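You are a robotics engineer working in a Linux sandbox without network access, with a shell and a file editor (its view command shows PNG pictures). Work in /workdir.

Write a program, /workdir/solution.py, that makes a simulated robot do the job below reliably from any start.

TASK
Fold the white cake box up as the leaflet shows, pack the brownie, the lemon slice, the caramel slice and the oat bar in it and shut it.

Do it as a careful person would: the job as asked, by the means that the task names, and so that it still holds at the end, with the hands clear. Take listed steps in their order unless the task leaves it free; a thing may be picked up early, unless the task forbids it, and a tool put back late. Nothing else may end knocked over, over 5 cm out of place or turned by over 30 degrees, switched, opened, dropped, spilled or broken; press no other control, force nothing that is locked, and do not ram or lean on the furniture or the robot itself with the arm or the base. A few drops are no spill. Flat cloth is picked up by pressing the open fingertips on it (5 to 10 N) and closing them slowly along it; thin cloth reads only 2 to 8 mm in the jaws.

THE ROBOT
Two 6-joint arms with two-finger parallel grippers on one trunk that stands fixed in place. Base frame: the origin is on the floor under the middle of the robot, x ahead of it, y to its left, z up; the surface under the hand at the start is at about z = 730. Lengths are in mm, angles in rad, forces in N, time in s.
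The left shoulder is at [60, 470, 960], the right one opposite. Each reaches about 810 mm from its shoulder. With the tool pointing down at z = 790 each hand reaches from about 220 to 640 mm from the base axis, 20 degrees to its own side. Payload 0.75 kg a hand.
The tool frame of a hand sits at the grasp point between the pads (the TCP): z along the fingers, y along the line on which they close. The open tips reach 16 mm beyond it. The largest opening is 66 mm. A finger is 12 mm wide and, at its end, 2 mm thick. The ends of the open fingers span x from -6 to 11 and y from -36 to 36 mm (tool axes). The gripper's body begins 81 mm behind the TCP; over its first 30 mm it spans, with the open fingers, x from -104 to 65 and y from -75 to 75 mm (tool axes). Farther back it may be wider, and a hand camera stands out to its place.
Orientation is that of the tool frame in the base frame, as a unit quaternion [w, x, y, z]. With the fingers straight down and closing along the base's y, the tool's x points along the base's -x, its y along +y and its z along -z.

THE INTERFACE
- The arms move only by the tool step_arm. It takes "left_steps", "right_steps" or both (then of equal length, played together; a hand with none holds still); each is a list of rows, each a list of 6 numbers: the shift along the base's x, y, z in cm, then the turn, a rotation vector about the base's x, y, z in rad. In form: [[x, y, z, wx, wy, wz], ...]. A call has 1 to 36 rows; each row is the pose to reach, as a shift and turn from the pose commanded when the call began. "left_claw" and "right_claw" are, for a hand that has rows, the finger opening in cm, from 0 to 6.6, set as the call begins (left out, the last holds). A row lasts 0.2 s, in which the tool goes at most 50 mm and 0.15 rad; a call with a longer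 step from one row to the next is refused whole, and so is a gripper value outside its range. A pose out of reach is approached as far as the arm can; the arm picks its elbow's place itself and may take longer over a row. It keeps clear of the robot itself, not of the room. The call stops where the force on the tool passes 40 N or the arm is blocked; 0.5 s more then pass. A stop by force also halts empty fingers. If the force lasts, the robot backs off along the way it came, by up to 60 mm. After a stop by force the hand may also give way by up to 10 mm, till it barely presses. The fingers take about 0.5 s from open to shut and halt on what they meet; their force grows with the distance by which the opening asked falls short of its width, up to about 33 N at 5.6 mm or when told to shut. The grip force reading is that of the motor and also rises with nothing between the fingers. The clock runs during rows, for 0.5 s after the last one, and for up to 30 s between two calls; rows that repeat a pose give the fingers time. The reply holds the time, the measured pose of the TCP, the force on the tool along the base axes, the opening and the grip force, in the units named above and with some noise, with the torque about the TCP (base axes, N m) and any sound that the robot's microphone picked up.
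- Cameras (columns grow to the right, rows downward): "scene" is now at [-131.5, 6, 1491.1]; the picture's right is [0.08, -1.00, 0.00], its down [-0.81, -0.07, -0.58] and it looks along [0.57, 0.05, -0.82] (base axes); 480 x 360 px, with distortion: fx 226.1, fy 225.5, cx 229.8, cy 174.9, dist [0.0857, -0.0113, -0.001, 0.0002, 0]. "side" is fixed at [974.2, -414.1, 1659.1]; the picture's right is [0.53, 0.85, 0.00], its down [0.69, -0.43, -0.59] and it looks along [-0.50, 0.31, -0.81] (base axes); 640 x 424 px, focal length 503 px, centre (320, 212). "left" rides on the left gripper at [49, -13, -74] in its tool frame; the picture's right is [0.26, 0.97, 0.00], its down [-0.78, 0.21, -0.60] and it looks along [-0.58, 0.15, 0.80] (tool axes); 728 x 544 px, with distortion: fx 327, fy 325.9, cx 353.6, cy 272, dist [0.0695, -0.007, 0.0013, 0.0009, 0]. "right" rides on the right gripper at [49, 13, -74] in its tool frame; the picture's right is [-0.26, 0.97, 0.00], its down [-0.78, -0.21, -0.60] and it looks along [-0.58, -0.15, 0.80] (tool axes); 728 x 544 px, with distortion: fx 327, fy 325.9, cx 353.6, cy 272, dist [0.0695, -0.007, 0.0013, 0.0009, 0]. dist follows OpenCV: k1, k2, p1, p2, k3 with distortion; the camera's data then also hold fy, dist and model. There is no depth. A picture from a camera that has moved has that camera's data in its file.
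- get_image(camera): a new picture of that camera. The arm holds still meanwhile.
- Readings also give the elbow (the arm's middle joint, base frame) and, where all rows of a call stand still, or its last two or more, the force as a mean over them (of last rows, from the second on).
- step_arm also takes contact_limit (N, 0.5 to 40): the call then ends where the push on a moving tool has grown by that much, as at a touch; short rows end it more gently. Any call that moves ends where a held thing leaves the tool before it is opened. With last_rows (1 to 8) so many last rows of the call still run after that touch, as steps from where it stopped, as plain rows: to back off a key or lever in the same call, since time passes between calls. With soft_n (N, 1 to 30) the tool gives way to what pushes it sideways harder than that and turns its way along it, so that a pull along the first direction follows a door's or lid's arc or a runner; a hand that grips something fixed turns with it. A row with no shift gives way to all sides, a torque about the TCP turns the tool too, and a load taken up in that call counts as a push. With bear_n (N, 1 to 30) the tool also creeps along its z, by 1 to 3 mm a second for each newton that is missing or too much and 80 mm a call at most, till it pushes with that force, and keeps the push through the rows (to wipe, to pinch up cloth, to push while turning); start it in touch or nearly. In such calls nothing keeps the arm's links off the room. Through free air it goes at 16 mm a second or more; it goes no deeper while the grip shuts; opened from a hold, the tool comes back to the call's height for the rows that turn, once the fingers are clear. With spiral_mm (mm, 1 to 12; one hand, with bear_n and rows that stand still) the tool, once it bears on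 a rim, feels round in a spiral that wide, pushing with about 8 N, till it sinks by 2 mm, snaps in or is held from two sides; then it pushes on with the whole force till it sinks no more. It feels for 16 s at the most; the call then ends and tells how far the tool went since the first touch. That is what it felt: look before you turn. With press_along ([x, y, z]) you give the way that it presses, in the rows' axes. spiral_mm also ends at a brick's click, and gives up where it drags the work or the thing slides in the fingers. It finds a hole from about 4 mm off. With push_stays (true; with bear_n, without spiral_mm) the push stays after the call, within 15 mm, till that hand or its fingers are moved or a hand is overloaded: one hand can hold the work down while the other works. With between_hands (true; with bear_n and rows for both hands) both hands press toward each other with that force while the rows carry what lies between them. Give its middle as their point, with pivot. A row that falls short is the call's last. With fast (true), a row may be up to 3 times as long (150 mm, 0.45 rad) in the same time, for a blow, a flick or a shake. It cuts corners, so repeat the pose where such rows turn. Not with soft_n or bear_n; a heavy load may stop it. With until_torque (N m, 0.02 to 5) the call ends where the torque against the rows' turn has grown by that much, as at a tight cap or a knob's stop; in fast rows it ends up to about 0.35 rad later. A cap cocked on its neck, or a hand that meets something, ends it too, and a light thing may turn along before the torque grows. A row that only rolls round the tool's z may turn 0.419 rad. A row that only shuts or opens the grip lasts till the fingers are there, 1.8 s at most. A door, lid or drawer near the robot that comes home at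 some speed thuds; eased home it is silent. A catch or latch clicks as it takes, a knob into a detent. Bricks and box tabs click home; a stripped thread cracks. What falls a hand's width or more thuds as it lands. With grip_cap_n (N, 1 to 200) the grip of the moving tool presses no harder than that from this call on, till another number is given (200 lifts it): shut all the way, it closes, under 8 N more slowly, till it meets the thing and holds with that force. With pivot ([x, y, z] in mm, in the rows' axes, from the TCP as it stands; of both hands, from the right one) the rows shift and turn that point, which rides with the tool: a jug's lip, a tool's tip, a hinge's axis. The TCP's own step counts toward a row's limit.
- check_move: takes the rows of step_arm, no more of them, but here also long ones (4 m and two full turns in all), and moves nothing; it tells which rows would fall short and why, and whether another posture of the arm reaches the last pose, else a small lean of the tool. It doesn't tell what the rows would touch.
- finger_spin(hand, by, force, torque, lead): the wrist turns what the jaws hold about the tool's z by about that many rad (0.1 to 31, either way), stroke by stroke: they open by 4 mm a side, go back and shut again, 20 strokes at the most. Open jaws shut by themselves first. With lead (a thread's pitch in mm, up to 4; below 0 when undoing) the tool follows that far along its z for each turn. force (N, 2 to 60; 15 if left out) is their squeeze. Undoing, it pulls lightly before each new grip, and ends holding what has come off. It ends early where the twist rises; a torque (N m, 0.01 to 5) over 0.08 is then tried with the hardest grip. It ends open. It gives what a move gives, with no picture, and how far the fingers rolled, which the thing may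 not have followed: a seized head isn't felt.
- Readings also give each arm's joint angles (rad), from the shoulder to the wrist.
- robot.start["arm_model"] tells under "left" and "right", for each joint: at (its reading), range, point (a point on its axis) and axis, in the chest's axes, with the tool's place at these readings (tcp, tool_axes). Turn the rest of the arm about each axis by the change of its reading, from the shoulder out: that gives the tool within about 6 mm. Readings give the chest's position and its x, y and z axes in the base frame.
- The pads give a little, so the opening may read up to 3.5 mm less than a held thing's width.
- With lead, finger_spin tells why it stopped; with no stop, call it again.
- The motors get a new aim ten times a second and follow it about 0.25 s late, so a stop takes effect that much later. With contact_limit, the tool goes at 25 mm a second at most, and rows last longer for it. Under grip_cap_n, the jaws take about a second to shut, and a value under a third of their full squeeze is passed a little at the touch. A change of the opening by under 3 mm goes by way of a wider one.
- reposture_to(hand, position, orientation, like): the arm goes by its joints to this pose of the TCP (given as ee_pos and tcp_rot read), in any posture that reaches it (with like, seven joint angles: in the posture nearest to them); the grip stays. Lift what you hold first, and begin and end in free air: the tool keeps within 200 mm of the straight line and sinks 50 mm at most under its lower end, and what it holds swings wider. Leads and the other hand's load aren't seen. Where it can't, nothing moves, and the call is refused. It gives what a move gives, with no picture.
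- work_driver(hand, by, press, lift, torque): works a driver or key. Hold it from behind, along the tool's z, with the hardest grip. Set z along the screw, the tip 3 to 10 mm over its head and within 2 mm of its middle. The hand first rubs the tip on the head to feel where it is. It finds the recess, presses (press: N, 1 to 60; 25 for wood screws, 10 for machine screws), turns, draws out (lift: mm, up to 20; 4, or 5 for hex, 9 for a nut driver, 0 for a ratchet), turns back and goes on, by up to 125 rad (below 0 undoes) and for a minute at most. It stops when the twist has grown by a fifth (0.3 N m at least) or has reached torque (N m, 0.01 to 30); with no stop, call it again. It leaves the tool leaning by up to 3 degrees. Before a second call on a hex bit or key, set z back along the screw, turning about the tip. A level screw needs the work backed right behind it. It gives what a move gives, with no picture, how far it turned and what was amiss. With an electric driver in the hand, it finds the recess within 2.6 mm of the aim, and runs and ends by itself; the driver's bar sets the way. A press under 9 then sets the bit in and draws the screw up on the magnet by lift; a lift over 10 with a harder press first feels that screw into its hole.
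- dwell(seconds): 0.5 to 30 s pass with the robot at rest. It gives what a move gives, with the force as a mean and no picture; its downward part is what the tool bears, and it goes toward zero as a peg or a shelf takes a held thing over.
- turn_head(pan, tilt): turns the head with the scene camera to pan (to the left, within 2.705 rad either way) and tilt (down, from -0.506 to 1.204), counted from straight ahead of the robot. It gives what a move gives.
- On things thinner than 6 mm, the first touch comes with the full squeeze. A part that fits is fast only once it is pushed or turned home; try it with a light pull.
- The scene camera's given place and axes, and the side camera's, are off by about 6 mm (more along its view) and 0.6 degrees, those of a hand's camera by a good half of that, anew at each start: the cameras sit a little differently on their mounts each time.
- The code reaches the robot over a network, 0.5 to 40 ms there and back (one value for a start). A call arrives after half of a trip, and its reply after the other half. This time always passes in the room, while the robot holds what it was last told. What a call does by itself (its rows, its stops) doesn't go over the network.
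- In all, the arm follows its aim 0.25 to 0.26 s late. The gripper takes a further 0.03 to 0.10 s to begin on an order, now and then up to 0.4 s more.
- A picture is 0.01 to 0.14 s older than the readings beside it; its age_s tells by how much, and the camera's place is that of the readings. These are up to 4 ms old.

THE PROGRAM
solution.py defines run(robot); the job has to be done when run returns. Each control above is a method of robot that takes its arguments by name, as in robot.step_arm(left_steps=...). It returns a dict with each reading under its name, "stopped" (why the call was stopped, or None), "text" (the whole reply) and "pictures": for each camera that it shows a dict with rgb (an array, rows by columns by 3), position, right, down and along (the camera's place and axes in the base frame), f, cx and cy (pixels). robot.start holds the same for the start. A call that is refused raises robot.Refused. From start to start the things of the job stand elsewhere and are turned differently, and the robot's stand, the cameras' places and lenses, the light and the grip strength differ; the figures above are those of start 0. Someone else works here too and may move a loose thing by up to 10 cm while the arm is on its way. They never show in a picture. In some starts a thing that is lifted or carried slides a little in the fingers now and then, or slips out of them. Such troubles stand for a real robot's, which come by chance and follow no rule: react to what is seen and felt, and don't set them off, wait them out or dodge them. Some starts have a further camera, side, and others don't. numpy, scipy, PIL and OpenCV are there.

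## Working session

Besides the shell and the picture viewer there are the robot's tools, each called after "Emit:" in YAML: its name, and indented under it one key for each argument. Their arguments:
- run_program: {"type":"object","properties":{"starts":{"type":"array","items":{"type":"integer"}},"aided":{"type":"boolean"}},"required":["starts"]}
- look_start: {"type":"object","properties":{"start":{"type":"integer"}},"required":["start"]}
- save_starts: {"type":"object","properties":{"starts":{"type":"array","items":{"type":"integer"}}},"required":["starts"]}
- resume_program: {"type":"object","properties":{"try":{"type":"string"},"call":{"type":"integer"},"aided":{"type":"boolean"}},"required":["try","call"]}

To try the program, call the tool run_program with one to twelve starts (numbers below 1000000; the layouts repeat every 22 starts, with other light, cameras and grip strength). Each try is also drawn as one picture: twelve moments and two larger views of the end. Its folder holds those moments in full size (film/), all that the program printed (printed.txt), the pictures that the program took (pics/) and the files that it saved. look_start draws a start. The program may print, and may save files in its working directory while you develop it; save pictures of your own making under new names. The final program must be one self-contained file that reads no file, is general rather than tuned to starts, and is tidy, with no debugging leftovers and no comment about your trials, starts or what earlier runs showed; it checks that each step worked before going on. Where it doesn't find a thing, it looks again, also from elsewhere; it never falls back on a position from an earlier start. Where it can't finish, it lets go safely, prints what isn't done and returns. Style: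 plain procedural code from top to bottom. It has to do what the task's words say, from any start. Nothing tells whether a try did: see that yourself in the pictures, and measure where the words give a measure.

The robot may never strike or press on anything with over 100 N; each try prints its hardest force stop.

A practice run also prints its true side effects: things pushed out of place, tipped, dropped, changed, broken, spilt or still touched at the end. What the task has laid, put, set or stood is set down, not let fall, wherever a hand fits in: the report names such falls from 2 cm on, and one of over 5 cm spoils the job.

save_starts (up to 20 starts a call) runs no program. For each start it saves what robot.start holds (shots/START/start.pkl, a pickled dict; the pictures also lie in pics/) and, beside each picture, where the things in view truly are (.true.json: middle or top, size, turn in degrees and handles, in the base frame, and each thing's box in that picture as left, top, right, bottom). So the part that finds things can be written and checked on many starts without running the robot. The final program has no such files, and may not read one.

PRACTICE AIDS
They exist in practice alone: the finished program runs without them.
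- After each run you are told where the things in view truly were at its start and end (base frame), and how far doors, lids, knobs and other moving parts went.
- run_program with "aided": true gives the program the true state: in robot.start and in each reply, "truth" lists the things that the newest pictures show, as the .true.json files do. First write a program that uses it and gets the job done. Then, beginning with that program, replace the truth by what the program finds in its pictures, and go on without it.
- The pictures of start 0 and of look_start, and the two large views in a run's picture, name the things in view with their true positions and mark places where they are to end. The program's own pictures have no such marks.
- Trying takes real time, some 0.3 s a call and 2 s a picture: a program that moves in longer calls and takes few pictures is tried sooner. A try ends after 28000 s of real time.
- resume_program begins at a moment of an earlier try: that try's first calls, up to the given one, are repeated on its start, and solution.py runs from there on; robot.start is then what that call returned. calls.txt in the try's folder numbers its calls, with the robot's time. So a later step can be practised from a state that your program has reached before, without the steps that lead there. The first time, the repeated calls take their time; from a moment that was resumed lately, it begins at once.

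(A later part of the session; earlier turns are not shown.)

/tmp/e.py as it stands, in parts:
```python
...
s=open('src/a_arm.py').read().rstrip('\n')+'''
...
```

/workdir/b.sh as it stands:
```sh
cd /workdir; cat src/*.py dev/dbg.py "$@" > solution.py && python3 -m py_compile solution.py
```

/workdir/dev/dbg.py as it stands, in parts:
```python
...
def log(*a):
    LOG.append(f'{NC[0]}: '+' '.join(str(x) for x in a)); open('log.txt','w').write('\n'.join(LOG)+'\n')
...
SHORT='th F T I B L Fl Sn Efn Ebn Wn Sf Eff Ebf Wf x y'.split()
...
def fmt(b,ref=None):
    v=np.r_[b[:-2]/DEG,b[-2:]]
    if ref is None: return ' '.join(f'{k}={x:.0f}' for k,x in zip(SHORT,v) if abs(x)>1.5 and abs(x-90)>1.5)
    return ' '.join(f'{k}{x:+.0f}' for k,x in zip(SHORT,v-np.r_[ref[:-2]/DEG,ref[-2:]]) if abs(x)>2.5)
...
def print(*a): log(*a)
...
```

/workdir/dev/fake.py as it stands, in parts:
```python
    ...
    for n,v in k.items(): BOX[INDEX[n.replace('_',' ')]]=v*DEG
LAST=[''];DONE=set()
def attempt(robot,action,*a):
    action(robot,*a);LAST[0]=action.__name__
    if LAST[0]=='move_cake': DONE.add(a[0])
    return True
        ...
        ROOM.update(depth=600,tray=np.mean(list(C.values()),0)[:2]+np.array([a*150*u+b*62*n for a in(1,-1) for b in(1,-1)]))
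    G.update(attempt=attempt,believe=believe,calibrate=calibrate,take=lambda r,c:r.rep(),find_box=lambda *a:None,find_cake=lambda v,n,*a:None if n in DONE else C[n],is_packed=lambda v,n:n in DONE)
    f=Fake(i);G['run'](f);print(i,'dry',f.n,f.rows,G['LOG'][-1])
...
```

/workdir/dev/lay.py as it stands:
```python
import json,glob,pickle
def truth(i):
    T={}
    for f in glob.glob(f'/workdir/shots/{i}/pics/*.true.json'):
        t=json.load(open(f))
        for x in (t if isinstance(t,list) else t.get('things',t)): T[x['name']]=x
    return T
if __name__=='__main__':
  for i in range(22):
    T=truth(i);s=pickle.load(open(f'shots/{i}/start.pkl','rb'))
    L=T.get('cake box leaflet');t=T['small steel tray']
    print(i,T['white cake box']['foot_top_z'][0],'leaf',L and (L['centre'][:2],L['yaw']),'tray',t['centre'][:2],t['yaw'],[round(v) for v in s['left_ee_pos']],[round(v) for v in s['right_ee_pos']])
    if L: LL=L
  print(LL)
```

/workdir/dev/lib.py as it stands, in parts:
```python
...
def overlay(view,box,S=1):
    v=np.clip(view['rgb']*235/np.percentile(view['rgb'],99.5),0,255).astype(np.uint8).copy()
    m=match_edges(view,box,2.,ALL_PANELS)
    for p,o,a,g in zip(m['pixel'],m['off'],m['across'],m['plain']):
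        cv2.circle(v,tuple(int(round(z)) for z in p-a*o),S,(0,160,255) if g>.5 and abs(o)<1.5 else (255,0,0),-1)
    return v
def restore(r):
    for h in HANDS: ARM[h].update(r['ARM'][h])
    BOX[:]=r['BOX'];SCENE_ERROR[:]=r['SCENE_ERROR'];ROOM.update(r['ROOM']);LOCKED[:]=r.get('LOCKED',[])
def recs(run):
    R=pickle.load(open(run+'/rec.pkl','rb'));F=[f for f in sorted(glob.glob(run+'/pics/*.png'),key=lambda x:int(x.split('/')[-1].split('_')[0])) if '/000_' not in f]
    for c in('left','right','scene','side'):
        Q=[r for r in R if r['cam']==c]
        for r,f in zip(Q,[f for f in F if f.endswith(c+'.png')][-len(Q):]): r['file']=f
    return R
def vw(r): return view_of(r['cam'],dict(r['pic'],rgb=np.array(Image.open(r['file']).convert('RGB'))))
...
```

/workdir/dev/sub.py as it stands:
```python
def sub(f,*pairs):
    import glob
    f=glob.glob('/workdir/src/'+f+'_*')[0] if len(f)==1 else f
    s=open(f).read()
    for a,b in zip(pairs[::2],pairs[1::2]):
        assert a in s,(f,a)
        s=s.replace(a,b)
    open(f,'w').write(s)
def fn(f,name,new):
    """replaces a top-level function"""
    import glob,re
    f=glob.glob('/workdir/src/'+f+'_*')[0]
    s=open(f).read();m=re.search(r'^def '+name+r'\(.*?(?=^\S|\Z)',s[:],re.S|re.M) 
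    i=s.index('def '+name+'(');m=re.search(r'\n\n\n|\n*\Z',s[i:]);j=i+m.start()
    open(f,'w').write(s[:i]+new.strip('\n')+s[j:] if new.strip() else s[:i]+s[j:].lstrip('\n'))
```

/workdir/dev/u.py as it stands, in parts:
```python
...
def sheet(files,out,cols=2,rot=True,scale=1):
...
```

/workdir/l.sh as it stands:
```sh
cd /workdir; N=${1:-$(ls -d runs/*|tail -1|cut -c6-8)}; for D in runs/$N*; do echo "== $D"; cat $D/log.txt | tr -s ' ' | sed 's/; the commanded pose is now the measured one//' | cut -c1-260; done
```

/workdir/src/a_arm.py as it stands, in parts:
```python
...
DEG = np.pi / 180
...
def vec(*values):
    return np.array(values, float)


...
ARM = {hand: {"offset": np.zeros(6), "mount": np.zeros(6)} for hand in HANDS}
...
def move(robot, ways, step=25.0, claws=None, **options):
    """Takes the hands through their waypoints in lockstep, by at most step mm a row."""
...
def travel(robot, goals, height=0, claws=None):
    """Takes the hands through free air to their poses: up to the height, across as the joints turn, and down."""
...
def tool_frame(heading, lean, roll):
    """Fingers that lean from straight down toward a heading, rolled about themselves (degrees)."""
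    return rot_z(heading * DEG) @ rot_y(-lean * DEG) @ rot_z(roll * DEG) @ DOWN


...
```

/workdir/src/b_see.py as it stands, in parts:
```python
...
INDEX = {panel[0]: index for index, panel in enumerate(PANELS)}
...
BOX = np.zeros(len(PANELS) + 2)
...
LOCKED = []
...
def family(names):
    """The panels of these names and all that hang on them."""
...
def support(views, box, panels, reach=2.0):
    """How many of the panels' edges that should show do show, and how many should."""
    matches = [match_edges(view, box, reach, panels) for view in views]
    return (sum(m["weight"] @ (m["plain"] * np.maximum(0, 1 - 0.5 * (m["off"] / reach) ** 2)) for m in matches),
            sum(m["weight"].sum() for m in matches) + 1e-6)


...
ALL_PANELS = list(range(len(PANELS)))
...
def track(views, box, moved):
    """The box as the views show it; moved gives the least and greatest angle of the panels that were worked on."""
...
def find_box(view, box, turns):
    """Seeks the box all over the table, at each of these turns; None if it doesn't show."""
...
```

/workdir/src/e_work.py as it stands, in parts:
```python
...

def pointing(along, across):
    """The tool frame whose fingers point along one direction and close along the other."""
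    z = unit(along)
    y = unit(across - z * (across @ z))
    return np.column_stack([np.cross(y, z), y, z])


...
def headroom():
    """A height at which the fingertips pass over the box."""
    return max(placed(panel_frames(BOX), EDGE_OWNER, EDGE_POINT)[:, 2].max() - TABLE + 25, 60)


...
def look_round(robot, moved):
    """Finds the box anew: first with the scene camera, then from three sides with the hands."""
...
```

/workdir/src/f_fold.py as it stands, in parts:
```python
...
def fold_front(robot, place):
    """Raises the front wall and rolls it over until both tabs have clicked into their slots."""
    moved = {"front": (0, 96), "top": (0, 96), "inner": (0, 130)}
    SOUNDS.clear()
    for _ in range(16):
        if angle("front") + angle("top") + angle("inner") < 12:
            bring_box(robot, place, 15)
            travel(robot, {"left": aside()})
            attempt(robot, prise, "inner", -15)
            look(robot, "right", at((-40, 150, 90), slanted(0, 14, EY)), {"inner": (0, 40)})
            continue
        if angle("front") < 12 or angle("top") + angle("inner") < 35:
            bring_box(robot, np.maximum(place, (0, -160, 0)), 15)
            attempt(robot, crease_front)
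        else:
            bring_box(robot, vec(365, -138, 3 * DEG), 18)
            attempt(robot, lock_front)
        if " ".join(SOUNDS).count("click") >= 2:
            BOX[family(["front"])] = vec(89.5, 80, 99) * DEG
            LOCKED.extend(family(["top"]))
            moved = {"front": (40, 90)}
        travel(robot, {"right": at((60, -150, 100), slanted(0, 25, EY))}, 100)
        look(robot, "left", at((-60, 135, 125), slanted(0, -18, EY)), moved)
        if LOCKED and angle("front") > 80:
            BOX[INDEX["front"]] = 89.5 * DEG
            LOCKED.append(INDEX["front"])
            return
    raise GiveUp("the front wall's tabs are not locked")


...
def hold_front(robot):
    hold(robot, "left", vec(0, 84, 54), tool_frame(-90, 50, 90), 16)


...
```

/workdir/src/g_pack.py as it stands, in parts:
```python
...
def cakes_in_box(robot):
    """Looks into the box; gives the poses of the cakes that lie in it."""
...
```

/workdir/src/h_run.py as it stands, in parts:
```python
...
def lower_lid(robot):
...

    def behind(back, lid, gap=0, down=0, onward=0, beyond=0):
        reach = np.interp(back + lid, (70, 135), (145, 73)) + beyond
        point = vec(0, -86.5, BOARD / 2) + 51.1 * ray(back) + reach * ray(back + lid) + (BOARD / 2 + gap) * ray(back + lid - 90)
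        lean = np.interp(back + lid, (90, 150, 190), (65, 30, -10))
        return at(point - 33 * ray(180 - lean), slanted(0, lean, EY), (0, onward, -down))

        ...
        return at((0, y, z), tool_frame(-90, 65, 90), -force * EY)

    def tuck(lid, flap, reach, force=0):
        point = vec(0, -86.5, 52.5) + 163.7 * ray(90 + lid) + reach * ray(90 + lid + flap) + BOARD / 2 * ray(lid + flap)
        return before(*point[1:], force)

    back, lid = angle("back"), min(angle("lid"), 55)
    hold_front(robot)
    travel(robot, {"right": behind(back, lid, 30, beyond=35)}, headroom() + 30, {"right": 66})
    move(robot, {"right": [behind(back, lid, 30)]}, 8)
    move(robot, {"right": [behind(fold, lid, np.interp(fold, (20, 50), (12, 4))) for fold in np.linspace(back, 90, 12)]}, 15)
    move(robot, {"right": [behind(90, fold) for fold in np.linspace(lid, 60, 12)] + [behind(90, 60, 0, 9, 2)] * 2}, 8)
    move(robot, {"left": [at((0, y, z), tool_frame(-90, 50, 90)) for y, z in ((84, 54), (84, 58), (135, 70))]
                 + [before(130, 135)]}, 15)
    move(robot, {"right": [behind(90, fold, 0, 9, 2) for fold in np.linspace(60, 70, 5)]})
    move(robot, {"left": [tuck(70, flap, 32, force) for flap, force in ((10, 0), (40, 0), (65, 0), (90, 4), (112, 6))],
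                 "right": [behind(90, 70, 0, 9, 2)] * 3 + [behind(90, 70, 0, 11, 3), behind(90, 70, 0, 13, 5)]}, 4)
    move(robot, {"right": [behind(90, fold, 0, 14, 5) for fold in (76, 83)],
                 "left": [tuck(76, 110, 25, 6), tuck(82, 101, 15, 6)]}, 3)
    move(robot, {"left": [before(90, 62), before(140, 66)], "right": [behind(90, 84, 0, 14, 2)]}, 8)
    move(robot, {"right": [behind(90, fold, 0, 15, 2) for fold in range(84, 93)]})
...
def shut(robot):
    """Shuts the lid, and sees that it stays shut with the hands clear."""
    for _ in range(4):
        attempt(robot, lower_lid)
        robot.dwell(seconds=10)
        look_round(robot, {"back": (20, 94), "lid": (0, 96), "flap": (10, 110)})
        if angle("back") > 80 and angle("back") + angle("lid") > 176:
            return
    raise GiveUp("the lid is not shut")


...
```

```bash
cd /workdir; ./l.sh | sed 's/see T=80 I=99//;s/ w[0-9.]* g[0-9.]*//g' | cut -c1-200 | head -90
```

```text
== runs/094_start123
411: lower_lid
412: l [382.2 52.7 63. ] F[-4.7 3.4 3.1] r [ 382.6 -400.3 244.4] F[ 0.5 -0.7 -0.2]
413: B26 Fl61 x382 y-35 l:w0
414: l [376.7 61.7 29.7] F[ 0.5 -0.4 1.7] r [ 382.6 -400.3 244.4] F[ 0.8 0.2 -0.2]
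415: B26 Fl61 x382 y-35 l:w0
416: l [375.9 63.3 27.6] F[0. 0.9 2.2] r [ 375.7 -357.6 38.1] F[-3.8 0.9 4. ]
417: L-2 Fl61 x382 y-35 r:w66
418: l [375.7 63.3 27.3] F[-0.1 0.4 1.5] r [ 381.2 -340.3 30.7] F[ -7. -15. 24.3]
419: L-2 Fl61 x382 y-35 r:w64
420: l [375.2 63.7 26.6] F[-0.8 0. 0.6] r [ 380.1 -141.5 145.2] F[-4. -3.1 3.2]
421: B84 L7 Fl61 x382 y-35 r:w66
422: l [374.8 63.8 26.1] F[-0.2 0.6 1.1] r [381.8 -85.5 75.1] F[-3.4 -5.9 13.7]
423: B90 L60 Fl61 x382 y-35 r:w65
424: l [382.4 98.3 135.5] F[ 6.3 -2.9 -4.4] r [381.7 -85.2 75. ] F[-3.1 -6.1 14. ]
425: B90 L60 Fl61 x382 y-35 l:w0
426: l [382.1 98.4 136.1] F[ 5.1 -2.6 -3.5] r [382.2 -81.9 68.7] F[-3.4 -6.3 13.1]
427: B90 L69 Fl61 x382 y-34 r:w65
428: l [381.6 34.8 78.1] F[-4.4 9.7 4.4] r [381.8 -81.8 67.8] F[ 3.5 -3.3 17.5]
429: B90 L73 Fl109 x382 y-35 l:w0 r:w65
430: l [379.7 42. 58.9] F[1.5 3. 0.7] r [381.8 -78.9 59.5] F[-3.1 -8.7 17.9]
431: B90 L82 Fl97 x382 y-35 l:w0 r:w66
432: l [381.5 108.3 64.9] F[ 5.6 -3.1 -6. ] r [381.6 -79. 58.1] F[-2.5 -5.4 18.6]
433: B90 L84 Fl95 x382 y-34 l:w0 r:w66
434: l [381.4 108.4 65.3] F[ 4.9 -1.8 -4.1] r [381.8 -78.4 52.6] F[-2. -4.5 18.7]
435: B90 L91 Fl89 x382 y-34 r:w66
436: l [380.9 109. 66.2] F[ 2.5 -2.3 -3.7] r [381.5 -78.2 52.1] F[-1.5 -3. 17.5]
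437: l [381.9 108.5 119.6] F[ 4.6 -1.4 -4.4] r [ 377.9 -198.5 203.1] F[ 6.4 4.5 -0.7]
438: B90 L92 Fl88 x382 y-34 l:w0 r:w66
439: l [380.9 108.5 120.3] F[ 1.8 -0.7 -3.3] r [ 377. -199.8 203.9] F[ 3.6 3.3 -1.4]
450:  B=95 L=83 Fl=107 Sn=92 Efn=85 Ebn=85 Wn=92 Sf=92 Eff=84 Ebf=86 x=381 y=-35 | err B+5 L-10 Fl+20 Sn+3 Ebn-5 Ebf-4
```

```bash
cd /workdir && python3 - <<'E'
import sys;sys.path.insert(0,'dev')
from sub import *
sub('h','def behind(back, lid, gap=0, down=0, onward=0, beyond=0):','def behind(back, lid, gap=0, down=0, onward=0, beyond=0, opening=66):',
'point - 33 * ray','point - opening / 2 * ray',
'''    travel(robot, {"right": behind(back, lid, 30, beyond=35)}, headroom() + 30, {"right": 66})
    move(robot, {"right": [behind(back, lid, 30)]}, 8)
    move(robot, {"right": [behind(fold, lid, np.interp(fold, (20, 50), (12, 4))) for fold in np.linspace(back, 90, 12)]}, 15)
''','''    travel(robot, {"right": behind(back, lid, 25, beyond=60, opening=0)}, headroom(), {"right": 0})
    move(robot, {"right": [behind(fold, lid, gap, opening=0) for fold, gap in np.linspace((back, 18), (90, 0), 12)]}, 15)
    move(robot, {"right": [behind(90, lid)] * 2}, 35, {"right": 66})
''','> 176','> 174')
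sub('f','vec(0, 84, 54), tool_frame(-90, 50, 90), 16','vec(0, 76, 54), tool_frame(-90, 50, 90), 13')
sub('h','((84, 54), (84, 58), (135, 70))','((76, 54), (78, 60), (135, 70))')
from lib import *
R=recs('runs/094_start123')[-4:];ims=[];T={}
for r in R:T.update(r['truth'])
V=[]
for r in R: restore(r);V.append(vw(r))
b,d,seen=track(V,R[-1]['guess'],R[-1]['moved']);print(b[:-2]/DEG,support(seen,b,ALL_PANELS))
c=b.copy();c[4:7]=vec(90,92.4,88)*DEG;print(support(seen,c,ALL_PANELS))
sheet([overlay(v,b,2) for v in seen[1:]]+[overlay(v,c,2) for v in seen[1:]],'/tmp/s.png',3,scale=.6)
E
```

```text
[ -0.8  89.5  80.   99.   94.6  82.5 107.4  92.4  84.8  84.7  92.   91.9  84.5  86.   88.7] (np.float64(470.79198661235546), np.float64(666.8282487914993))
(np.float64(494.4002055266626), np.float64(626.6286378056083))
```

View /tmp/s.png

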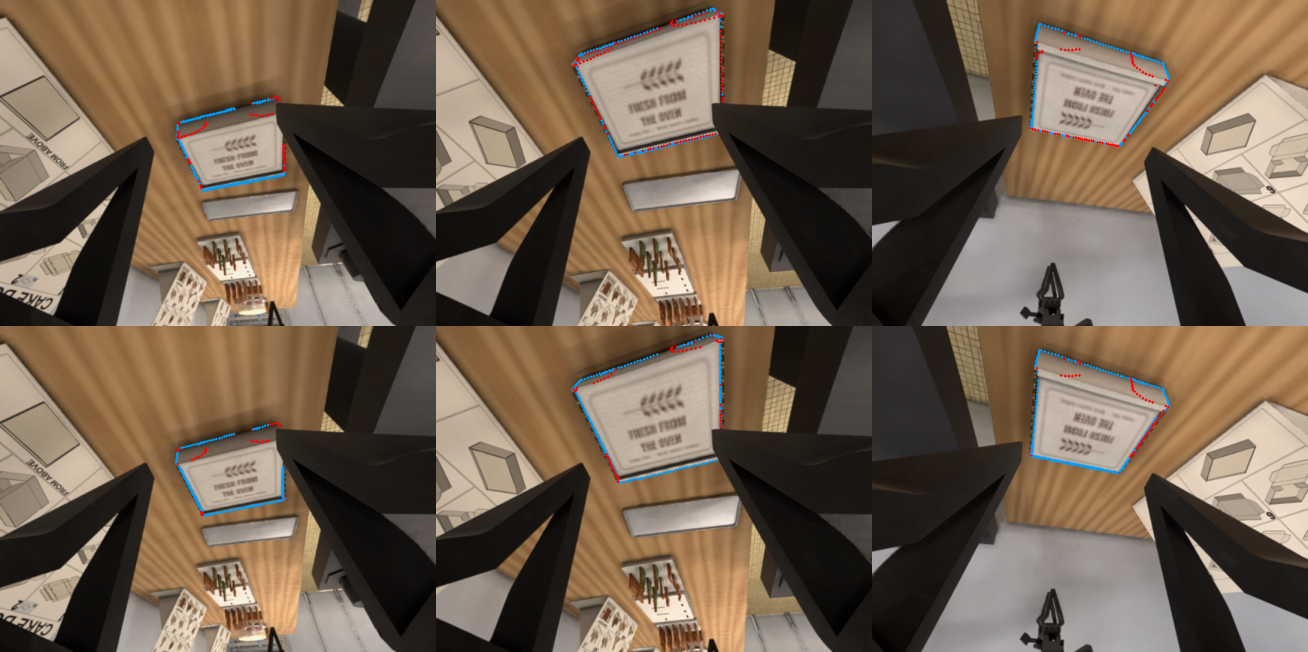

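```bash
cd /workdir && python3 - <<'E'
import sys;sys.path.insert(0,'dev')
from sub import *
sub('h','''        look_round(robot, {"back": (20, 94), "lid": (0, 96), "flap": (10, 110)})''','''        expect({"back": 90, "lid": 91, "flap": 89, "near back ear": 90, "far back ear": 90})
        look_round(robot, {"back": (20, 90), "lid": (0, 94), "flap": (10, 110)})''')
sub('e','''def pointing(''','''def expect(angles):
    """Sets the angles (degrees) that panels should have now; the next look starts from them."""
    BOX[[INDEX[name] for name in angles]] = vec(*angles.values()) * DEG


def pointing(''')
sub('f','''            BOX[family(["front"])] = vec(89.5, 80, 99) * DEG
            LOCKED.extend(family(["top"]))
''','''            expect({"front": 89.5, "top": 80, "inner": 99, "near front ear": 90, "far front ear": 90})
            LOCKED.extend(family(["top", "near front ear", "far front ear"]))
''','''            BOX[INDEX["front"]] = 89.5 * DEG
''','''            expect({"front": 89.5})
''')
from lib import *
for run in('093','094'):
  R=recs(f'runs/{run}_start123')[-4:];V=[]
  for r in R: restore(r);V.append(vw(r))
  expect({"back": 90, "lid": 91, "flap": 89, "near back ear": 90, "far back ear": 90, "near front ear": 90, "far front ear": 90});LOCKED.extend(family(["near front ear", "far front ear"]))
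  g=find_box(V[0], BOX, BOX[0] + np.arange(-45, 46, 5) * DEG);print(None if g is None else (g[0]/DEG,g[-2:]))
  t=time.time();b,d,seen=track(V,BOX if g is None else g,{"back": (20, 90), "lid": (0, 94), "flap": (10, 110)});print(b[:-2]/DEG,b[-2:],support(seen,b,ALL_PANELS),time.time()-t)
E
```

```text
None
[ 0.3 89.5 80.  99.  51.2 56.4 28.8 88.  90.  89.8 91.6 89.4 90.  88.6 89.4] [388.1 -34.2] (np.float64(440.4452405501345), np.float64(489.476603849811)) 6.508864164352417
(np.float64(-0.15273759524462518), array([380.5, -35. ]))
[-0.8 89.5 80.  99.  92.  85.5 69.9 94.8 90.  90.  92.1 91.9 90.  90.  88.7] [381.2 -35.5] (np.float64(447.92526721086176), np.float64(583.9275238159095)) 12.280454397201538
```

```bash
cd /workdir && python3 - <<'E'
import sys;sys.path.insert(0,'dev')
from sub import *
sub('dev/fake.py',"LAST=[''];DONE=set()","LAST=[''];DONE={}","DONE.add(a[0])","DONE[a[0]]=vec(*ARM['left']['aim'][0][:2],np.pi/2*(robot.w['left']<55))",",is_packed=lambda v,n:n in DONE",",cakes_in_box=lambda r:(cakes_in_box(r),dict(DONE))[1]")
E
./b.sh && python3 dev/fake.py 0 2 3 10 16 17 18
```

```text
Traceback (most recent call last):
  File "/workdir/dev/fake.py", line 63, in <module>
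    f=Fake(i);G['run'](f);print(i,'dry',f.n,f.rows,G['LOG'][-1])
              ~~~~~~~~^^^
  File "solution.py", line 1567, in run
    def run(robot): _run(Spy(robot))
                    ~~~~^^^^^^^^^^^^
  File "solution.py", line 1502, in run
    pack(robot)
    ~~~~^^^^^^^
  File "solution.py", line 1423, in pack
    attempt(robot, move_cake, name, *seek_cake(robot, name), inside)
    ~~~~~~~^^^^^^^^^^^^^^^^^^^^^^^^^^^^^^^^^^^^^^^^^^^^^^^^^^^^^^^^^
  File "/workdir/dev/fake.py", line 48, in attempt
    if LAST[0]=='move_cake': DONE[a[0]]=vec(*ARM['left']['aim'][0][:2],np.pi/2*(robot.w['left']<55))
                                                                                ~~~~~~~^^^^^^^^
TypeError: 'function' object is not subscriptable
```

```bash
cd /workdir && sed -i "s/robot.w\['left'\]<55/robot.r.w['left']<55/" dev/fake.py && python3 dev/fake.py 0 2 3 10 16 17 18
```

```text
0 dry 348 2970 348: The box is folded, packed and shut.
2 dry 348 2919 696: The box is folded, packed and shut.
3 dry 348 2955 1044: The box is folded, packed and shut.
10 dry 348 2948 1392: The box is folded, packed and shut.
16 dry 348 2931 1740: The box is folded, packed and shut.
17 dry 362 3019 2102: The box is folded, packed and shut.
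18 dry 355 2961 2457: The box is folded, packed and shut.
left low hold<fold_panel 1.25 17
gap sweep<fold_panel -25.95 16
right roll push_ear<fold_ear 2.92 17
right reach prise<fold_front 574.09 16
right reach look<fold_front 578.73 16
left reach roll_front<lock_front 572.14 16
gap lock_front<fold_front -4.31 16
left reach move_cake<pack 580.54 3
left reach cakes_in_box<pack 583.41 17
right wall lower_lid<shut 630.2 17
left low drag_blank<bring_box -14.34 17
left reach push_ear<fold_ear 573.59 17
right reach rise<lock_front 574.18 18
right reach fold_front 572.52 18
left reach hold<hold_front 579.57 17
left reach crease_front<fold_front 572.79 18
```

```bash
cd /workdir && python3 - <<'E'
import sys;sys.path.insert(0,'dev')
from sub import *
sub('h','(90, 150, 190), (65, 30, -10)','(25, 60, 90, 150, 190), (45, 60, 60, 30, -10)','beyond=60, opening','beyond=35, opening')
E
for f in "120, 10, 0" "110, 14, 0" "130, 18, 0" "120, 16, 10"; do sed -i "s/(84, 82, height), tool_frame([0-9, ]*)/(84, 82, height), tool_frame($f)/" src/f_fold.py; ./b.sh; echo $f; python3 dev/fake.py 16 | grep -E 'lock_front|wall'; done
```

```text
120, 10, 0
left reach roll_front<lock_front 572.14 16
gap lock_front<fold_front -8.51 16
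110, 14, 0
left reach roll_front<lock_front 572.14 16
gap lock_front<fold_front -6.8 16
130, 18, 0
left reach roll_front<lock_front 572.14 16
gap lock_front<fold_front -4.66 16
120, 16, 10
left reach roll_front<lock_front 572.14 16
gap lock_front<fold_front -3.49 16
```

```bash
cd /workdir && sed -i "s/(84, 82, height), tool_frame([0-9, ]*)/(84, 82, height), tool_frame(120, 10, 0)/" src/f_fold.py; ./b.sh; cat > l.sh <<'E'
cd /workdir; for N in ${@:-$(ls -d runs/*|tail -1|cut -c6-8)}; do for D in runs/$N*; do echo "== $D"; cat $D/log.txt | tr -s ' ' | sed 's/; the commanded pose is now the measured one//;s/, approached as far as the arm can//' | cut -c1-260; done; done
E
cat > s.sh <<'E'
# short form of the logs
cd /workdir; ./l.sh "$@" | python3 -c "
import sys,re
last={};out=''
for l in sys.stdin:
    l=l.strip();m=re.match(r'(\d+): (see|UNSEEN) (.*)\| err(.*)',l)
    if l.startswith('=='): out+='\n'+l+'\n';last={};continue
    if m:
        d={k:int(v) for k,v in re.findall(r'(\w+)=(-?\d+)',m[3])};ch=[f'{k}{v}' for k,v in d.items() if abs(v-last.get(k,0))>3.5];last.update({k:v for k,v in d.items() if abs(v-last.get(k,0))>3.5})
        e=[x for x in m[4].split() if abs(int(re.search(r'[+-]\d+',x)[0]))>(2 if x[0] in 'xyt' else 5)]
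        out+=(' UNSEEN' if m[2]!='see' else '')+(' ['+' '.join(ch)+(' ERR '+' '.join(e) if e else '')+']' if ch or e else '')
    elif not l.endswith('hold left'): out+='; '+l.replace(': ',':',1)[:170]
print(out)"
E
chmod +x s.sh; python3 - <<'E'
import sys;sys.path.insert(0,'dev')
from sub import *
sub('dev/dbg.py',"for k,x in zip(SHORT,v) if abs(x)>1.5 and abs(x-90)>1.5)","for k,x in zip(SHORT,v))")
E
./b.sh
```

```text
(no output)
```

Emit:
run_program:
  starts: [220,222,223]
  aided: true

```text
start 220: the program ran to its end; ended at 1078 s after 371 calls; force stops 0; side effects: none; picture: runs/095_start220/film.png
truly, at the start (base frame, mm): white cake box middle [459.0, -157.0, 731.0], turned 156.0 degrees; brownie middle [427.0, 280.0, 746.0], turned -99.0 degrees; white cake box inside top [458.0, -159.0, 733.0], turned 156.0 degrees; lemon slice middle [499.0, 271.0, 744.0], turned -104.0 degrees; caramel slice middle [569.0, 258.0, 745.0], turned -106.0 degrees; oat bar middle [638.0, 237.0, 745.0], turned -100.0 degrees; white cake box right side middle [343.0, -105.0, 731.0], turned to 0.0 degrees (shut 90.0, open 0.0); white cake box right front ear middle [389.0, -3.0, 731.0], turned to -0.0 degrees (shut 90.0, open 0.0); white cake box right back ear middle [297.0, -207.0, 731.0], turned to 0.0 degrees (shut 90.0, open 0.0); small steel tray middle [533.0, 261.0, 735.0], turned -102.0 degrees; white cake box front wall middle [505.0, -55.0, 731.0], turned to -0.0 degrees (shut 90.0, open 0.0); white cake box wall top middle [517.0, -28.0, 731.0], turned to -0.0 degrees (shut 90.0, open 0.0); chimney biscuit middle [518.0, 428.0, 766.0], turned -90.0 degrees; white cake box back wall middle [413.0, -260.0, 731.0], turned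 to -0.0 degrees (shut 90.0, open 0.0); white cake box inner wall middle [528.0, -3.0, 731.0], turned to -0.0 degrees (shut 90.0, open 0.0); forked tree biscuit middle [566.0, 428.0, 776.0], turned -90.0 degrees
truly, at the end (base frame, mm): white cake box middle [404.0, -55.0, 731.0], turned 178.0 degrees; brownie middle [427.0, 280.0, 746.0], turned -99.0 degrees; white cake box inside top [404.0, -57.0, 733.0], turned 178.0 degrees; lemon slice middle [499.0, 271.0, 744.0], turned -104.0 degrees; caramel slice middle [569.0, 258.0, 745.0], turned -106.0 degrees; oat bar middle [638.0, 237.0, 745.0], turned -100.0 degrees; white cake box lid flap middle [395.0, -377.0, 732.0], turned to 0.3 degrees (shut 90.0, open 0.0); chimney biscuit middle [518.0, 428.0, 766.0], turned -90.0 degrees; white cake box right lid wing middle [303.0, -275.0, 751.0], turned to 95.5 degrees (shut 90.0, open 0.0); white cake box lid middle [398.0, -275.0, 731.0], turned to -0.0 degrees (shut 90.0, open 0.0); white cake box left lid wing middle [492.0, -281.0, 751.0], turned to 99.9 degrees (shut 90.0, open 0.0); forked tree biscuit middle [566.0, 428.0, 776.0], turned -90.0 degrees; fence biscuit middle [518.0, 513.0, 760.0], turned -90.0 degrees; snowman biscuit middle [566.0, 513.0, 775.0], turned -90.0 degrees; forked tree biscuit middle [614.0, 428.0, 776.0], turned -90.0 degrees; small steel tray middle [533.0, 261.0, 735.0], turned -102.0 degrees
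truly, parts that move: white cake box right side turns from 90 (shut) to 0 (open) degrees: 0 at the start, 0 to 148.4 on the way, 89.4 at the end; white cake box right front ear turns from 90 (shut) to 0 (open) degrees: -0 at the start, -28.8 to 147.5 on the way, 89.6 at the end; white cake box right back ear turns from 90 (shut) to 0 (open) degrees: 0 at the start, -29.2 to 155.7 on the way, 91 at the end; white cake box front wall turns from 90 (shut) to 0 (open) degrees: -0 at the start, -0.2 to 90.6 on the way, 89.4 at the end; white cake box wall top turns from 90 (shut) to 0 (open) degrees: -0 at the start, -0.5 to 93.9 on the way, 91.5 at the end; white cake box back wall turns from 90 (shut) to 0 (open) degrees: -0 at the start, -1.1 to 0.6 on the way, 0 at the end; white cake box inner wall turns from 90 (shut) to 0 (open) degrees: -0 at the start, -0 to 132.5 on the way, 87.7 at the end; white cake box lid turns from 90 (shut) to 0 (open) degrees: 0 at the start, -0.1 to 0.1 on the way, -0 at the end

start 222: the program ran to its end; ended at 1211 s after 459 calls; force stops 1, the hardest at 40 N; side effects: none; picture: runs/095_start222/film.png
truly, at the start (base frame, mm): white cake box middle [279.0, -75.0, 731.0], turned 172.0 degrees; brownie middle [284.0, 217.0, 746.0], turned -106.0 degrees; white cake box inside top [279.0, -76.0, 733.0], turned 172.0 degrees; lemon slice middle [354.0, 201.0, 744.0], turned -111.0 degrees; caramel slice middle [423.0, 180.0, 745.0], turned -113.0 degrees; oat bar middle [489.0, 151.0, 745.0], turned -107.0 degrees; chimney biscuit middle [418.0, 428.0, 766.0], turned -90.0 degrees; forked tree biscuit middle [466.0, 428.0, 776.0], turned -90.0 degrees; forked tree biscuit middle [514.0, 428.0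, 776.0], turned -90.0 degrees; small steel tray middle [387.0, 187.0, 735.0], turned -109.0 degrees; fence biscuit middle [418.0, 513.0, 760.0], turned -90.0 degrees; snowman biscuit middle [466.0, 513.0, 775.0], turned -90.0 degrees; pointed tree biscuit middle [514.0, 513.0, 781.0], turned -90.0 degrees; small biscuit holder middle [490.0, 513.0, 739.0], turned -90.0 degrees; ridge biscuit middle [562.0, 513.0, 766.0], turned -90.0 degrees; fence biscuit middle [418.0, 598.0, 760.0], turned -90.0 degrees
truly, at the end (base frame, mm): white cake box middle [373.0, -35.0, 731.0], turned 179.0 degrees; brownie middle [428.0, 3.0, 745.0], turned -91.0 degrees; white cake box inside top [373.0, -37.0, 733.0], turned 179.0 degrees; lemon slice middle [373.0, 2.0, 743.0], turned -90.0 degrees; caramel slice middle [374.0, -76.0, 744.0], turned -91.0 degrees; oat bar middle [323.0, -6.0, 744.0], turned -91.0 degrees; chimney biscuit middle [418.0, 428.0, 766.0], turned -90.0 degrees; forked tree biscuit middle [466.0, 428.0, 776.0], turned -90.0 degrees; forked tree biscuit middle [514.0, 428.0, 776.0], turned -90.0 degrees; snowman biscuit middle [466.0, 513.0, 775.0], turned -90.0 degrees; fence biscuit middle [418.0, 513.0, 760.0], turned -90.0 degrees; pointed tree biscuit middle [514.0, 513.0, 781.0], turned -90.0 degrees; small biscuit holder middle [490.0, 513.0, 739.0], turned -90.0 degrees; gingerbread man middle [466.0, 598.0, 774.0], turned -90.0 degrees; ridge biscuit middle [562.0, 513.0, 766.0], turned -90.0 degrees; fence biscuit middle [418.0, 598.0, 760.0], turned -90.0 degrees
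truly, parts that move: white cake box left lid wing turns from 90 (shut) to 0 (open) degrees: 0 at the start, 0 to 170.3 on the way, 90.1 at the end; white cake box lid flap turns from 90 (shut) to 0 (open) degrees: 0 at the start, 0 to 111.8 on the way, 88.5 at the end; white cake box inner wall turns from 90 (shut) to 0 (open) degrees: -0 at the start, -0 to 132.7 on the way, 92.6 at the end; white cake box wall top turns from 90 (shut) to 0 (open) degrees: -0 at the start, -0.2 to 87.8 on the way, 86.6 at the end; white cake box front wall turns from 90 (shut) to 0 (open) degrees: -0 at the start, -0.3 to 90.6 on the way, 89.4 at the end; white cake box left front ear turns from 90 (shut) to 0 (open) degrees: -0 at the start, -27.8 to 146.9 on the way, 89.6 at the end; white cake box right front ear turns from 90 (shut) to 0 (open) degrees: -0 at the start, -27.1 to 149.3 on the way, 89.6 at the end; white cake box left side turns from 90 (shut) to 0 (open) degrees: 0 at the start, 0 to 148.1 on the way, 89.4 at the end

start 223: the program ran to its end; ended at 1209 s after 444 calls; force stops 0; side effects: brownie broken; picture: runs/095_start223/film.png
truly, at the start (base frame, mm): white cake box middle [353.0, -83.0, 731.0], turned 158.0 degrees; brownie middle [730.0, 280.0, 746.0], turned 89.0 degrees; white cake box inside top [353.0, -84.0, 733.0], turned 158.0 degrees; lemon slice middle [657.0, 278.0, 744.0], turned 84.0 degrees; caramel slice middle [585.0, 281.0, 745.0], turned 82.0 degrees; oat bar middle [514.0, 293.0, 745.0], turned 88.0 degrees; white cake box front wall middle [394.0, 22.0, 731.0], turned to -0.0 degrees (shut 90.0, open 0.0); white cake box wall top middle [405.0, 49.0, 731.0], turned to -0.0 degrees (shut 90.0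, open 0.0); white cake box inner wall middle [415.0, 75.0, 731.0], turned to -0.0 degrees (shut 90.0, open 0.0); white cake box right front ear middle [276.0, 68.0, 731.0], turned to -0.0 degrees (shut 90.0, open 0.0); white cake box right side middle [235.0, -36.0, 731.0], turned to 0.0 degrees (shut 90.0, open 0.0); white cake box left front ear middle [513.0, -25.0, 731.0], turned to -0.0 degrees (shut 90.0, open 0.0); chimney biscuit middle [468.0, 478.0, 766.0], turned -90.0 degrees; white cake box left side middle [471.0, -130.0, 731.0], turned to 0.0 degrees (shut 90.0, open 0.0); white cake box back wall middle [312.0, -187.0, 731.0], turned to -0.0 degrees (shut 90.0, open 0.0); forked tree biscuit middle [516.0, 478.0, 776.0], turned -90.0 degrees
truly, at the end (base frame, mm): white cake box middle [375.0, -35.0, 731.0], turned -180.0 degrees; brownie middle [380.0, -90.0, 745.0], turned 1.0 degrees; white cake box inside top [376.0, -37.0, 733.0], turned -180.0 degrees; lemon slice middle [323.0, -1.0, 743.0], turned 91.0 degrees; caramel slice middle [375.0, -1.0, 744.0], turned 91.0 degrees; oat bar middle [428.0, -5.0, 744.0], turned 91.0 degrees; chimney biscuit middle [468.0, 478.0, 766.0], turned -90.0 degrees; forked tree biscuit middle [516.0, 478.0, 776.0], turned -90.0 degrees; fence biscuit middle [468.0, 563.0, 760.0], turned -90.0 degrees; forked tree biscuit middle [564.0, 478.0, 776.0], turned -90.0 degrees; snowman biscuit middle [516.0, 563.0, 775.0], turned -90.0 degrees; pointed tree biscuit middle [564.0, 563.0, 781.0], turned -90.0 degrees; small biscuit holder middle [540.0, 563.0, 739.0], turned -90.0 degrees; fence biscuit middle [468.0, 648.0, 760.0], turned -90.0 degrees; gingerbread man middle [516.0, 648.0, 774.0], turned -90.0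 degrees; white cake box back wall middle [376.0, -122.0, 757.0], turned to 90.0 degrees (shut 90.0, open 0.0)
truly, parts that move: white cake box front wall turns from 90 (shut) to 0 (open) degrees: -0 at the start, -0.1 to 90.6 on the way, 89.4 at the end; white cake box wall top turns from 90 (shut) to 0 (open) degrees: -0 at the start, -0.3 to 89.8 on the way, 88.5 at the end; white cake box inner wall turns from 90 (shut) to 0 (open) degrees: -0 at the start, -0 to 131.9 on the way, 90.7 at the end; white cake box right front ear turns from 90 (shut) to 0 (open) degrees: -0 at the start, -27.2 to 148.4 on the way, 89.6 at the end; white cake box right side turns from 90 (shut) to 0 (open) degrees: 0 at the start, 0 to 147.5 on the way, 89.4 at the end; white cake box left front ear turns from 90 (shut) to 0 (open) degrees: -0 at the start, -28.6 to 146.2 on the way, 89.6 at the end; white cake box left side turns from 90 (shut) to 0 (open) degrees: 0 at the start, 0 to 148.5 on the way, 89.4 at the end; white cake box back wall turns from 90 (shut) to 0 (open) degrees: -0 at the start, -1.1 to 90.5 on the way, 90 at the end
```

```bash
cd /workdir; ./s.sh 095 096 097
```

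```text
== runs/095_start220
; 49:drag_blank [th-6 x420 y-147 ERR y-3]; 55:drag_blank [x410] [ ERR y-3]; 65:prise near wall [Sn18 y-151 ERR y-3]; 74:sweep right near wall [th-2 Sn88 Efn-13 Ebn-13 ERR y-3]; 82:prise far wall [Sf6]; 91:prise far wall [Sf22 x406]; 100:sweep right far wall [th-6 I4 Sf87 Eff-13 Ebf-13 x401]; 107:carry_box [th-1]; 114:push_ear near right [Ebn92 x406 ERR y-3]; 126:push_ear near left [Efn88 ERR y-3]; 138:carry_box [th4 x352]; 145:push_ear far right [Ebf86]; 157:push_ear far left [Eff88 y-156]; 170:prise inner [I14 y-163]; 179:crease_front [F23 T11 I38 ERR T+9 I-10 y-3]; 193:carry_box [x362 y-138 ERR I-8]; 200:lock_front; 209:STOP stopped in row 5 (left hand): the held thing left the tool; 214:heard: click, click [F89 T80 I99 ERR T-13 I+12 y-4]; 237:carry_box [th0 x404 y-55 ERR T-13 I+12] [ ERR T-13 I+12]; 248:prise near wing [Wn19 ERR T-12 I+12]; 257:sweep right near wing [Wn96 ERR T-12 I+12 y-3] [ ERR T-12 I+12]; 265:prise far wing [Wf14 ERR T-12 I+12]; 274:prise far wing [Wf28 ERR T-12 I+12]; 283:sweep right far wing [Wf100 ERR T-12 I+12] [Fl32 ERR T-12 I+12 Fl+32]; 291:sweep right flap [ ERR T-12 I+12 Fl+32]; 297:sweep right flap [ ERR T-12 I+12 Fl+32]; 303:sweep right flap [ ERR T-12 I+12 Fl+32]; 309:sweep right flap [ ERR T-12 I+12 Fl+32]; 315:sweep right flap [ ERR T-12 I+12 Fl+32]; 321:sweep right flap [ ERR T-12 I+12 Fl+33]; 327:sweep right flap [ ERR T-12 I+12 Fl+32]; 333:sweep right flap [ ERR T-12 I+12 Fl+32]; 339:sweep right flap [ ERR T-12 I+12 Fl+32]; 345:sweep right flap [ ERR T-12 I+11 Fl+32]; 351:sweep right flap [ ERR T-12 I+11 Fl+32]; 357:sweep right flap; 371:Not finished: the flap is not folded up
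== runs/095_start222
; 48:drag_blank; 51:STOP stopped in row 15 (right hand): the force on the tool passed its limit at 40 N (the readings are from after the stop); the commanded pose is now the m UNSEEN [x405 y-150 ERR th+5 x+118] [th-5 x293 y-143 ERR x+6 y+5]; 74:drag_blank [th2 x401 y-157 ERR x+6 y+5] [ ERR x+6 y+3]; 84:prise near wall [Sn9 ERR x+7 y+3]; 93:prise near wall [I4 Sn25 ERR x+7 y+4]; 102:sweep right near wall [Sn87 Efn-11 Ebn-12 y-161 ERR x+7 y+3] [ ERR x+6 y+5]; 110:prise far wall [ ERR x+6 y+5]; 119:prise far wall [Sf11 ERR I+6 x+5 y+4]; 128:prise far wall [Sf28 ERR I+6 x+6 y+4]; 137:sweep right far wall [th-2 Sf86 Eff-11 Ebf-10 x393 ERR I+7 x+5 y+5]; 144:carry_box [x400 y-146 ERR I+6 x+6 y+6]; 151:push_ear near right [Ebn89 x404 ERR x+6 y+5]; 163:push_ear near left [Efn89 ERR x+5 y+5]; 175:carry_box [th4 x352 ERR x+5 y+5]; 182:push_ear far right [Ebf87 ERR x+5 y+5]; 194:push_ear far left [Eff90 ERR x+6 y+5]; 207:prise inner [F-4 Sf91 x356 ERR x+5 y+6]; 217:prise inner [I18 y-156 ERR I+6 x+6 y+6]; 226:crease_front [F24 I45 ERR x+7 y+6]; 240:carry_box [x365 y-138 ERR x+6 y+5]; 247:lock_front; 261:heard: click, click [F92 T80 I99 ERR T-7 I+7 x+7 y+6]; 269:carry_box [th0 x403 y-56 ERR T-7 I+7 x+4 y+6] [Ebn83 Wn7 ERR T-7 Wn+7 x+5 y+4]; 280:prise near wing [Wn20 ERR T-7 I+7 Ebn-6 x+6 y+5]; 289:sweep right near wing [Wn92 x407 ERR T-7 I+7 Ebn-6 x+5 y+5] [L4 ERR T-7 I+7 x+6 y+7]; 297:prise far wing [Wf6 ERR T-7 I+7 x+6 y+7]; 306:prise far wing [Wf22 ERR T-7 I+7 x+6 y+7]; 315:sweep right far wing [Ebf83 Wf101 ERR T-7 I+7 x+5 y+4] [ ERR T-7 I+7 x+5 y+7]; 323:prise flap [B-4 Fl19 ERR T-7 I+7 x+3 y+6]; 332:sweep right flap [Fl62 ERR T-7 I+6 x+3 y+6]; 338:carry_box UNSEEN [x380 y-45 ERR x+4 y-5] [Ebn87 y-35 ERR T-7 I+6 x+4 y+5]; 356:raise_lid [B24 L0 Wf90 ERR T-7 I+7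 x+4 y+7] [Ebf87 y-31 ERR T-7 I+7 x+4 y+7]; 375:cake err oat bar [-2.3 6.4 1.2] 110; 375:move_cake oat bar; 377:cake err oat bar [2.7 8.4 1.4] 14; 379:cake err oat bar [2.4 7.7 1.4] 5 [x376 ERR T-7 I+7 x+3 y+7]; 388:cake err oat bar [5.5 4.1 1.2] 100; 390:cake err caramel slice [0. 5.8 1.1] 110; 390:move_cake caramel slice; 392:cake err caramel slice [0. 7.1 1.7] 14; 394:cake err caramel slice [0.7 6.4 0.5] 5 [ ERR T-7 I+6 x+3 y+8]; 403:cake err caramel slice [4.3 7.1 0.4] 100; 403:cake err oat bar [5. 6.5 0.4] 100; 405:cake err lemon slice [-1. 5.7 1.1] 110; 405:move_cake lemon slice; 407:cake err lemon slice [-0.3 6. 1.7] 14; 409:cake err lemon slice [-0.3 5.3 1.1] 5 [ ERR T-7 I+6 x+4 y+8]; 418:cake err lemon slice [3.3 6.7 1. ] 100; 418:cake err caramel slice [ 4.6 7. -1. ] 100; 420:cake err brownie [-3.7 7.3 2.4] 110; 420:move_cake brownie; 422:cake err brownie [-1. 7. 5.] 14; 424:cake err brownie [-0.7 7. 5. ] 5 [ ERR T-7 I+6 x+4 y+7]; 433:cake err brownie [0. 8.1 3.7] 100; 433:cake err lemon slice [3.3 6.4 1.2] 100; 433:cake err caramel slice [ 5. 6.7 -0.2] 100; 433:lower_lid [B93 L84 Fl108 Sn95 ERR T-7 I+6 L-8 Fl+20 Sn+6 x+4 y+5]; 459:The box is folded, packed and shut.
== runs/095_start223
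; 50:drag_blank [x405 y-147 ERR y-3]; 60:prise near wall [Sn18]; 69:sweep right near wall [Sn87 Efn-11 Ebn-11 ERR x+3]; 77:prise far wall [Sf18 ERR y-3]; 86:sweep right far wall [th-6 Sf87 Eff-13 Ebf-11 x398]; 93:carry_box [th0 ERR y-3]; 100:push_ear near right [Ebn90 x407 ERR y-3]; 112:push_ear near left [Efn89]; 124:carry_box [x354 y-151]; 131:push_ear far right [Eff-9 Ebf88]; 143:push_ear far left [Eff86]; 156:prise inner [th4 I13 x358 y-161 ERR y-3]; 165:crease_front [F24 I46]; 179:carry_box [x365 y-137]; 186:lock_front; 199:heard: click, click [F92 T80 I99 Eff90 ERR T-9 I+8 y-3]; 210:carry_box [th0 x405 y-57 ERR T-9 I+8 x+3] [ ERR T-9 I+8 x+3]; 221:prise near wing [Wn19 ERR T-9 I+8 x+4]; 230:sweep right near wing [Wn96 ERR T-8 I+8 x+3] [ ERR T-8 I+8 x+4]; 238:prise far wing [Wf18 ERR T-8 I+8 x+3]; 247:sweep right far wing [Wf102 ERR T-8 I+8 x+3 y-3] [ ERR T-8 I+8 x+4 y-4]; 255:prise flap [L4 Fl20 ERR T-8 I+8 x+4 y-4]; 264:sweep right flap UNSEEN [ ERR T-8 I+8 Fl-40 x+3 y-4] [L0 Fl60 x400 y-47 ERR T-8 I+8 y-3]; 281:carry_box [x381 ERR T-8 I+8 x+3]; 288:raise_lid [B13 L4 Sf91 Wf109 ERR T-9 I+8 y-4]; 301:raise_lid [B29 Wn90 ERR T-9 I+8 x+3 y-4]; 314:cake err brownie [ -5.4 -6.3 -89.6] 190 UNSEEN [ ERR T-9 I+8 x+6 y-9] [L-1 Wf91 y-39 ERR T-9 I+8] [x377 ERR T-9 I+8]; 331:cake err brownie [ -5.1 -3. -89.8] 110; 331:move_cake brownie; 335:cake err brownie [ 1.6 -4.7 2.4] 5; 339:STOP stopped in row 5 (left hand): the held thing left the tool [Ebn86 ERR T-9 I+8]; 351:move_cake brownie; 353:cake err brownie [ 0. -9.6 -2.6] 14; 355:cake err brownie [ 1.7 -10.2 -1.2] 5; 358:STOP stopped in row 6 (left hand): the held thing left the tool [ ERR T-9 I+8]; 373:cake err brownie [ 0.5 5.4 -87.6] 100; 375:cake err lemon slice [ 4.6 -6.1 -0.1] 110; 375:move_cake lemon slice; 377:cake err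 lemon slice [ 4.9 -5.4 -0.1] 14; 379:cake err lemon slice [ 5.2 -5.7 -0.1] 5 [ ERR T-9 I+8]; 388:cake err brownie [ 0.3 5.4 -87.8] 100; 390:cake err caramel slice [ 4.8 -4.6 0.5] 110; 390:move_cake caramel slice; 392:cake err caramel slice [ 5.5 -4.6 0.3] 14; 394:cake err caramel slice [ 5.5 -4. -0.1] 5 [ ERR T-9 I+8]; 403:cake err brownie [ 0.3 5.2 -88.4] 100; 405:move_cake oat bar; 407:cake err oat bar [ 5.4 -2.7 -2. ] 14; 409:cake err oat bar [ 4.7 -3. -3.4] 5 [ ERR T-9 I+8]; 418:cake err brownie [ 0.1 5.5 -88.2] 100; 418:lower_lid [B92 L84 Fl114 Sn94 Ebn90 ERR T-8 I+8 L-8 Fl+26 x+3 y-3]; 444:The box is folded, packed and shut.
== runs/096*

== runs/097*
cat: 'runs/096*/log.txt': No such file or directory
cat: 'runs/097*/log.txt': No such file or directory
```

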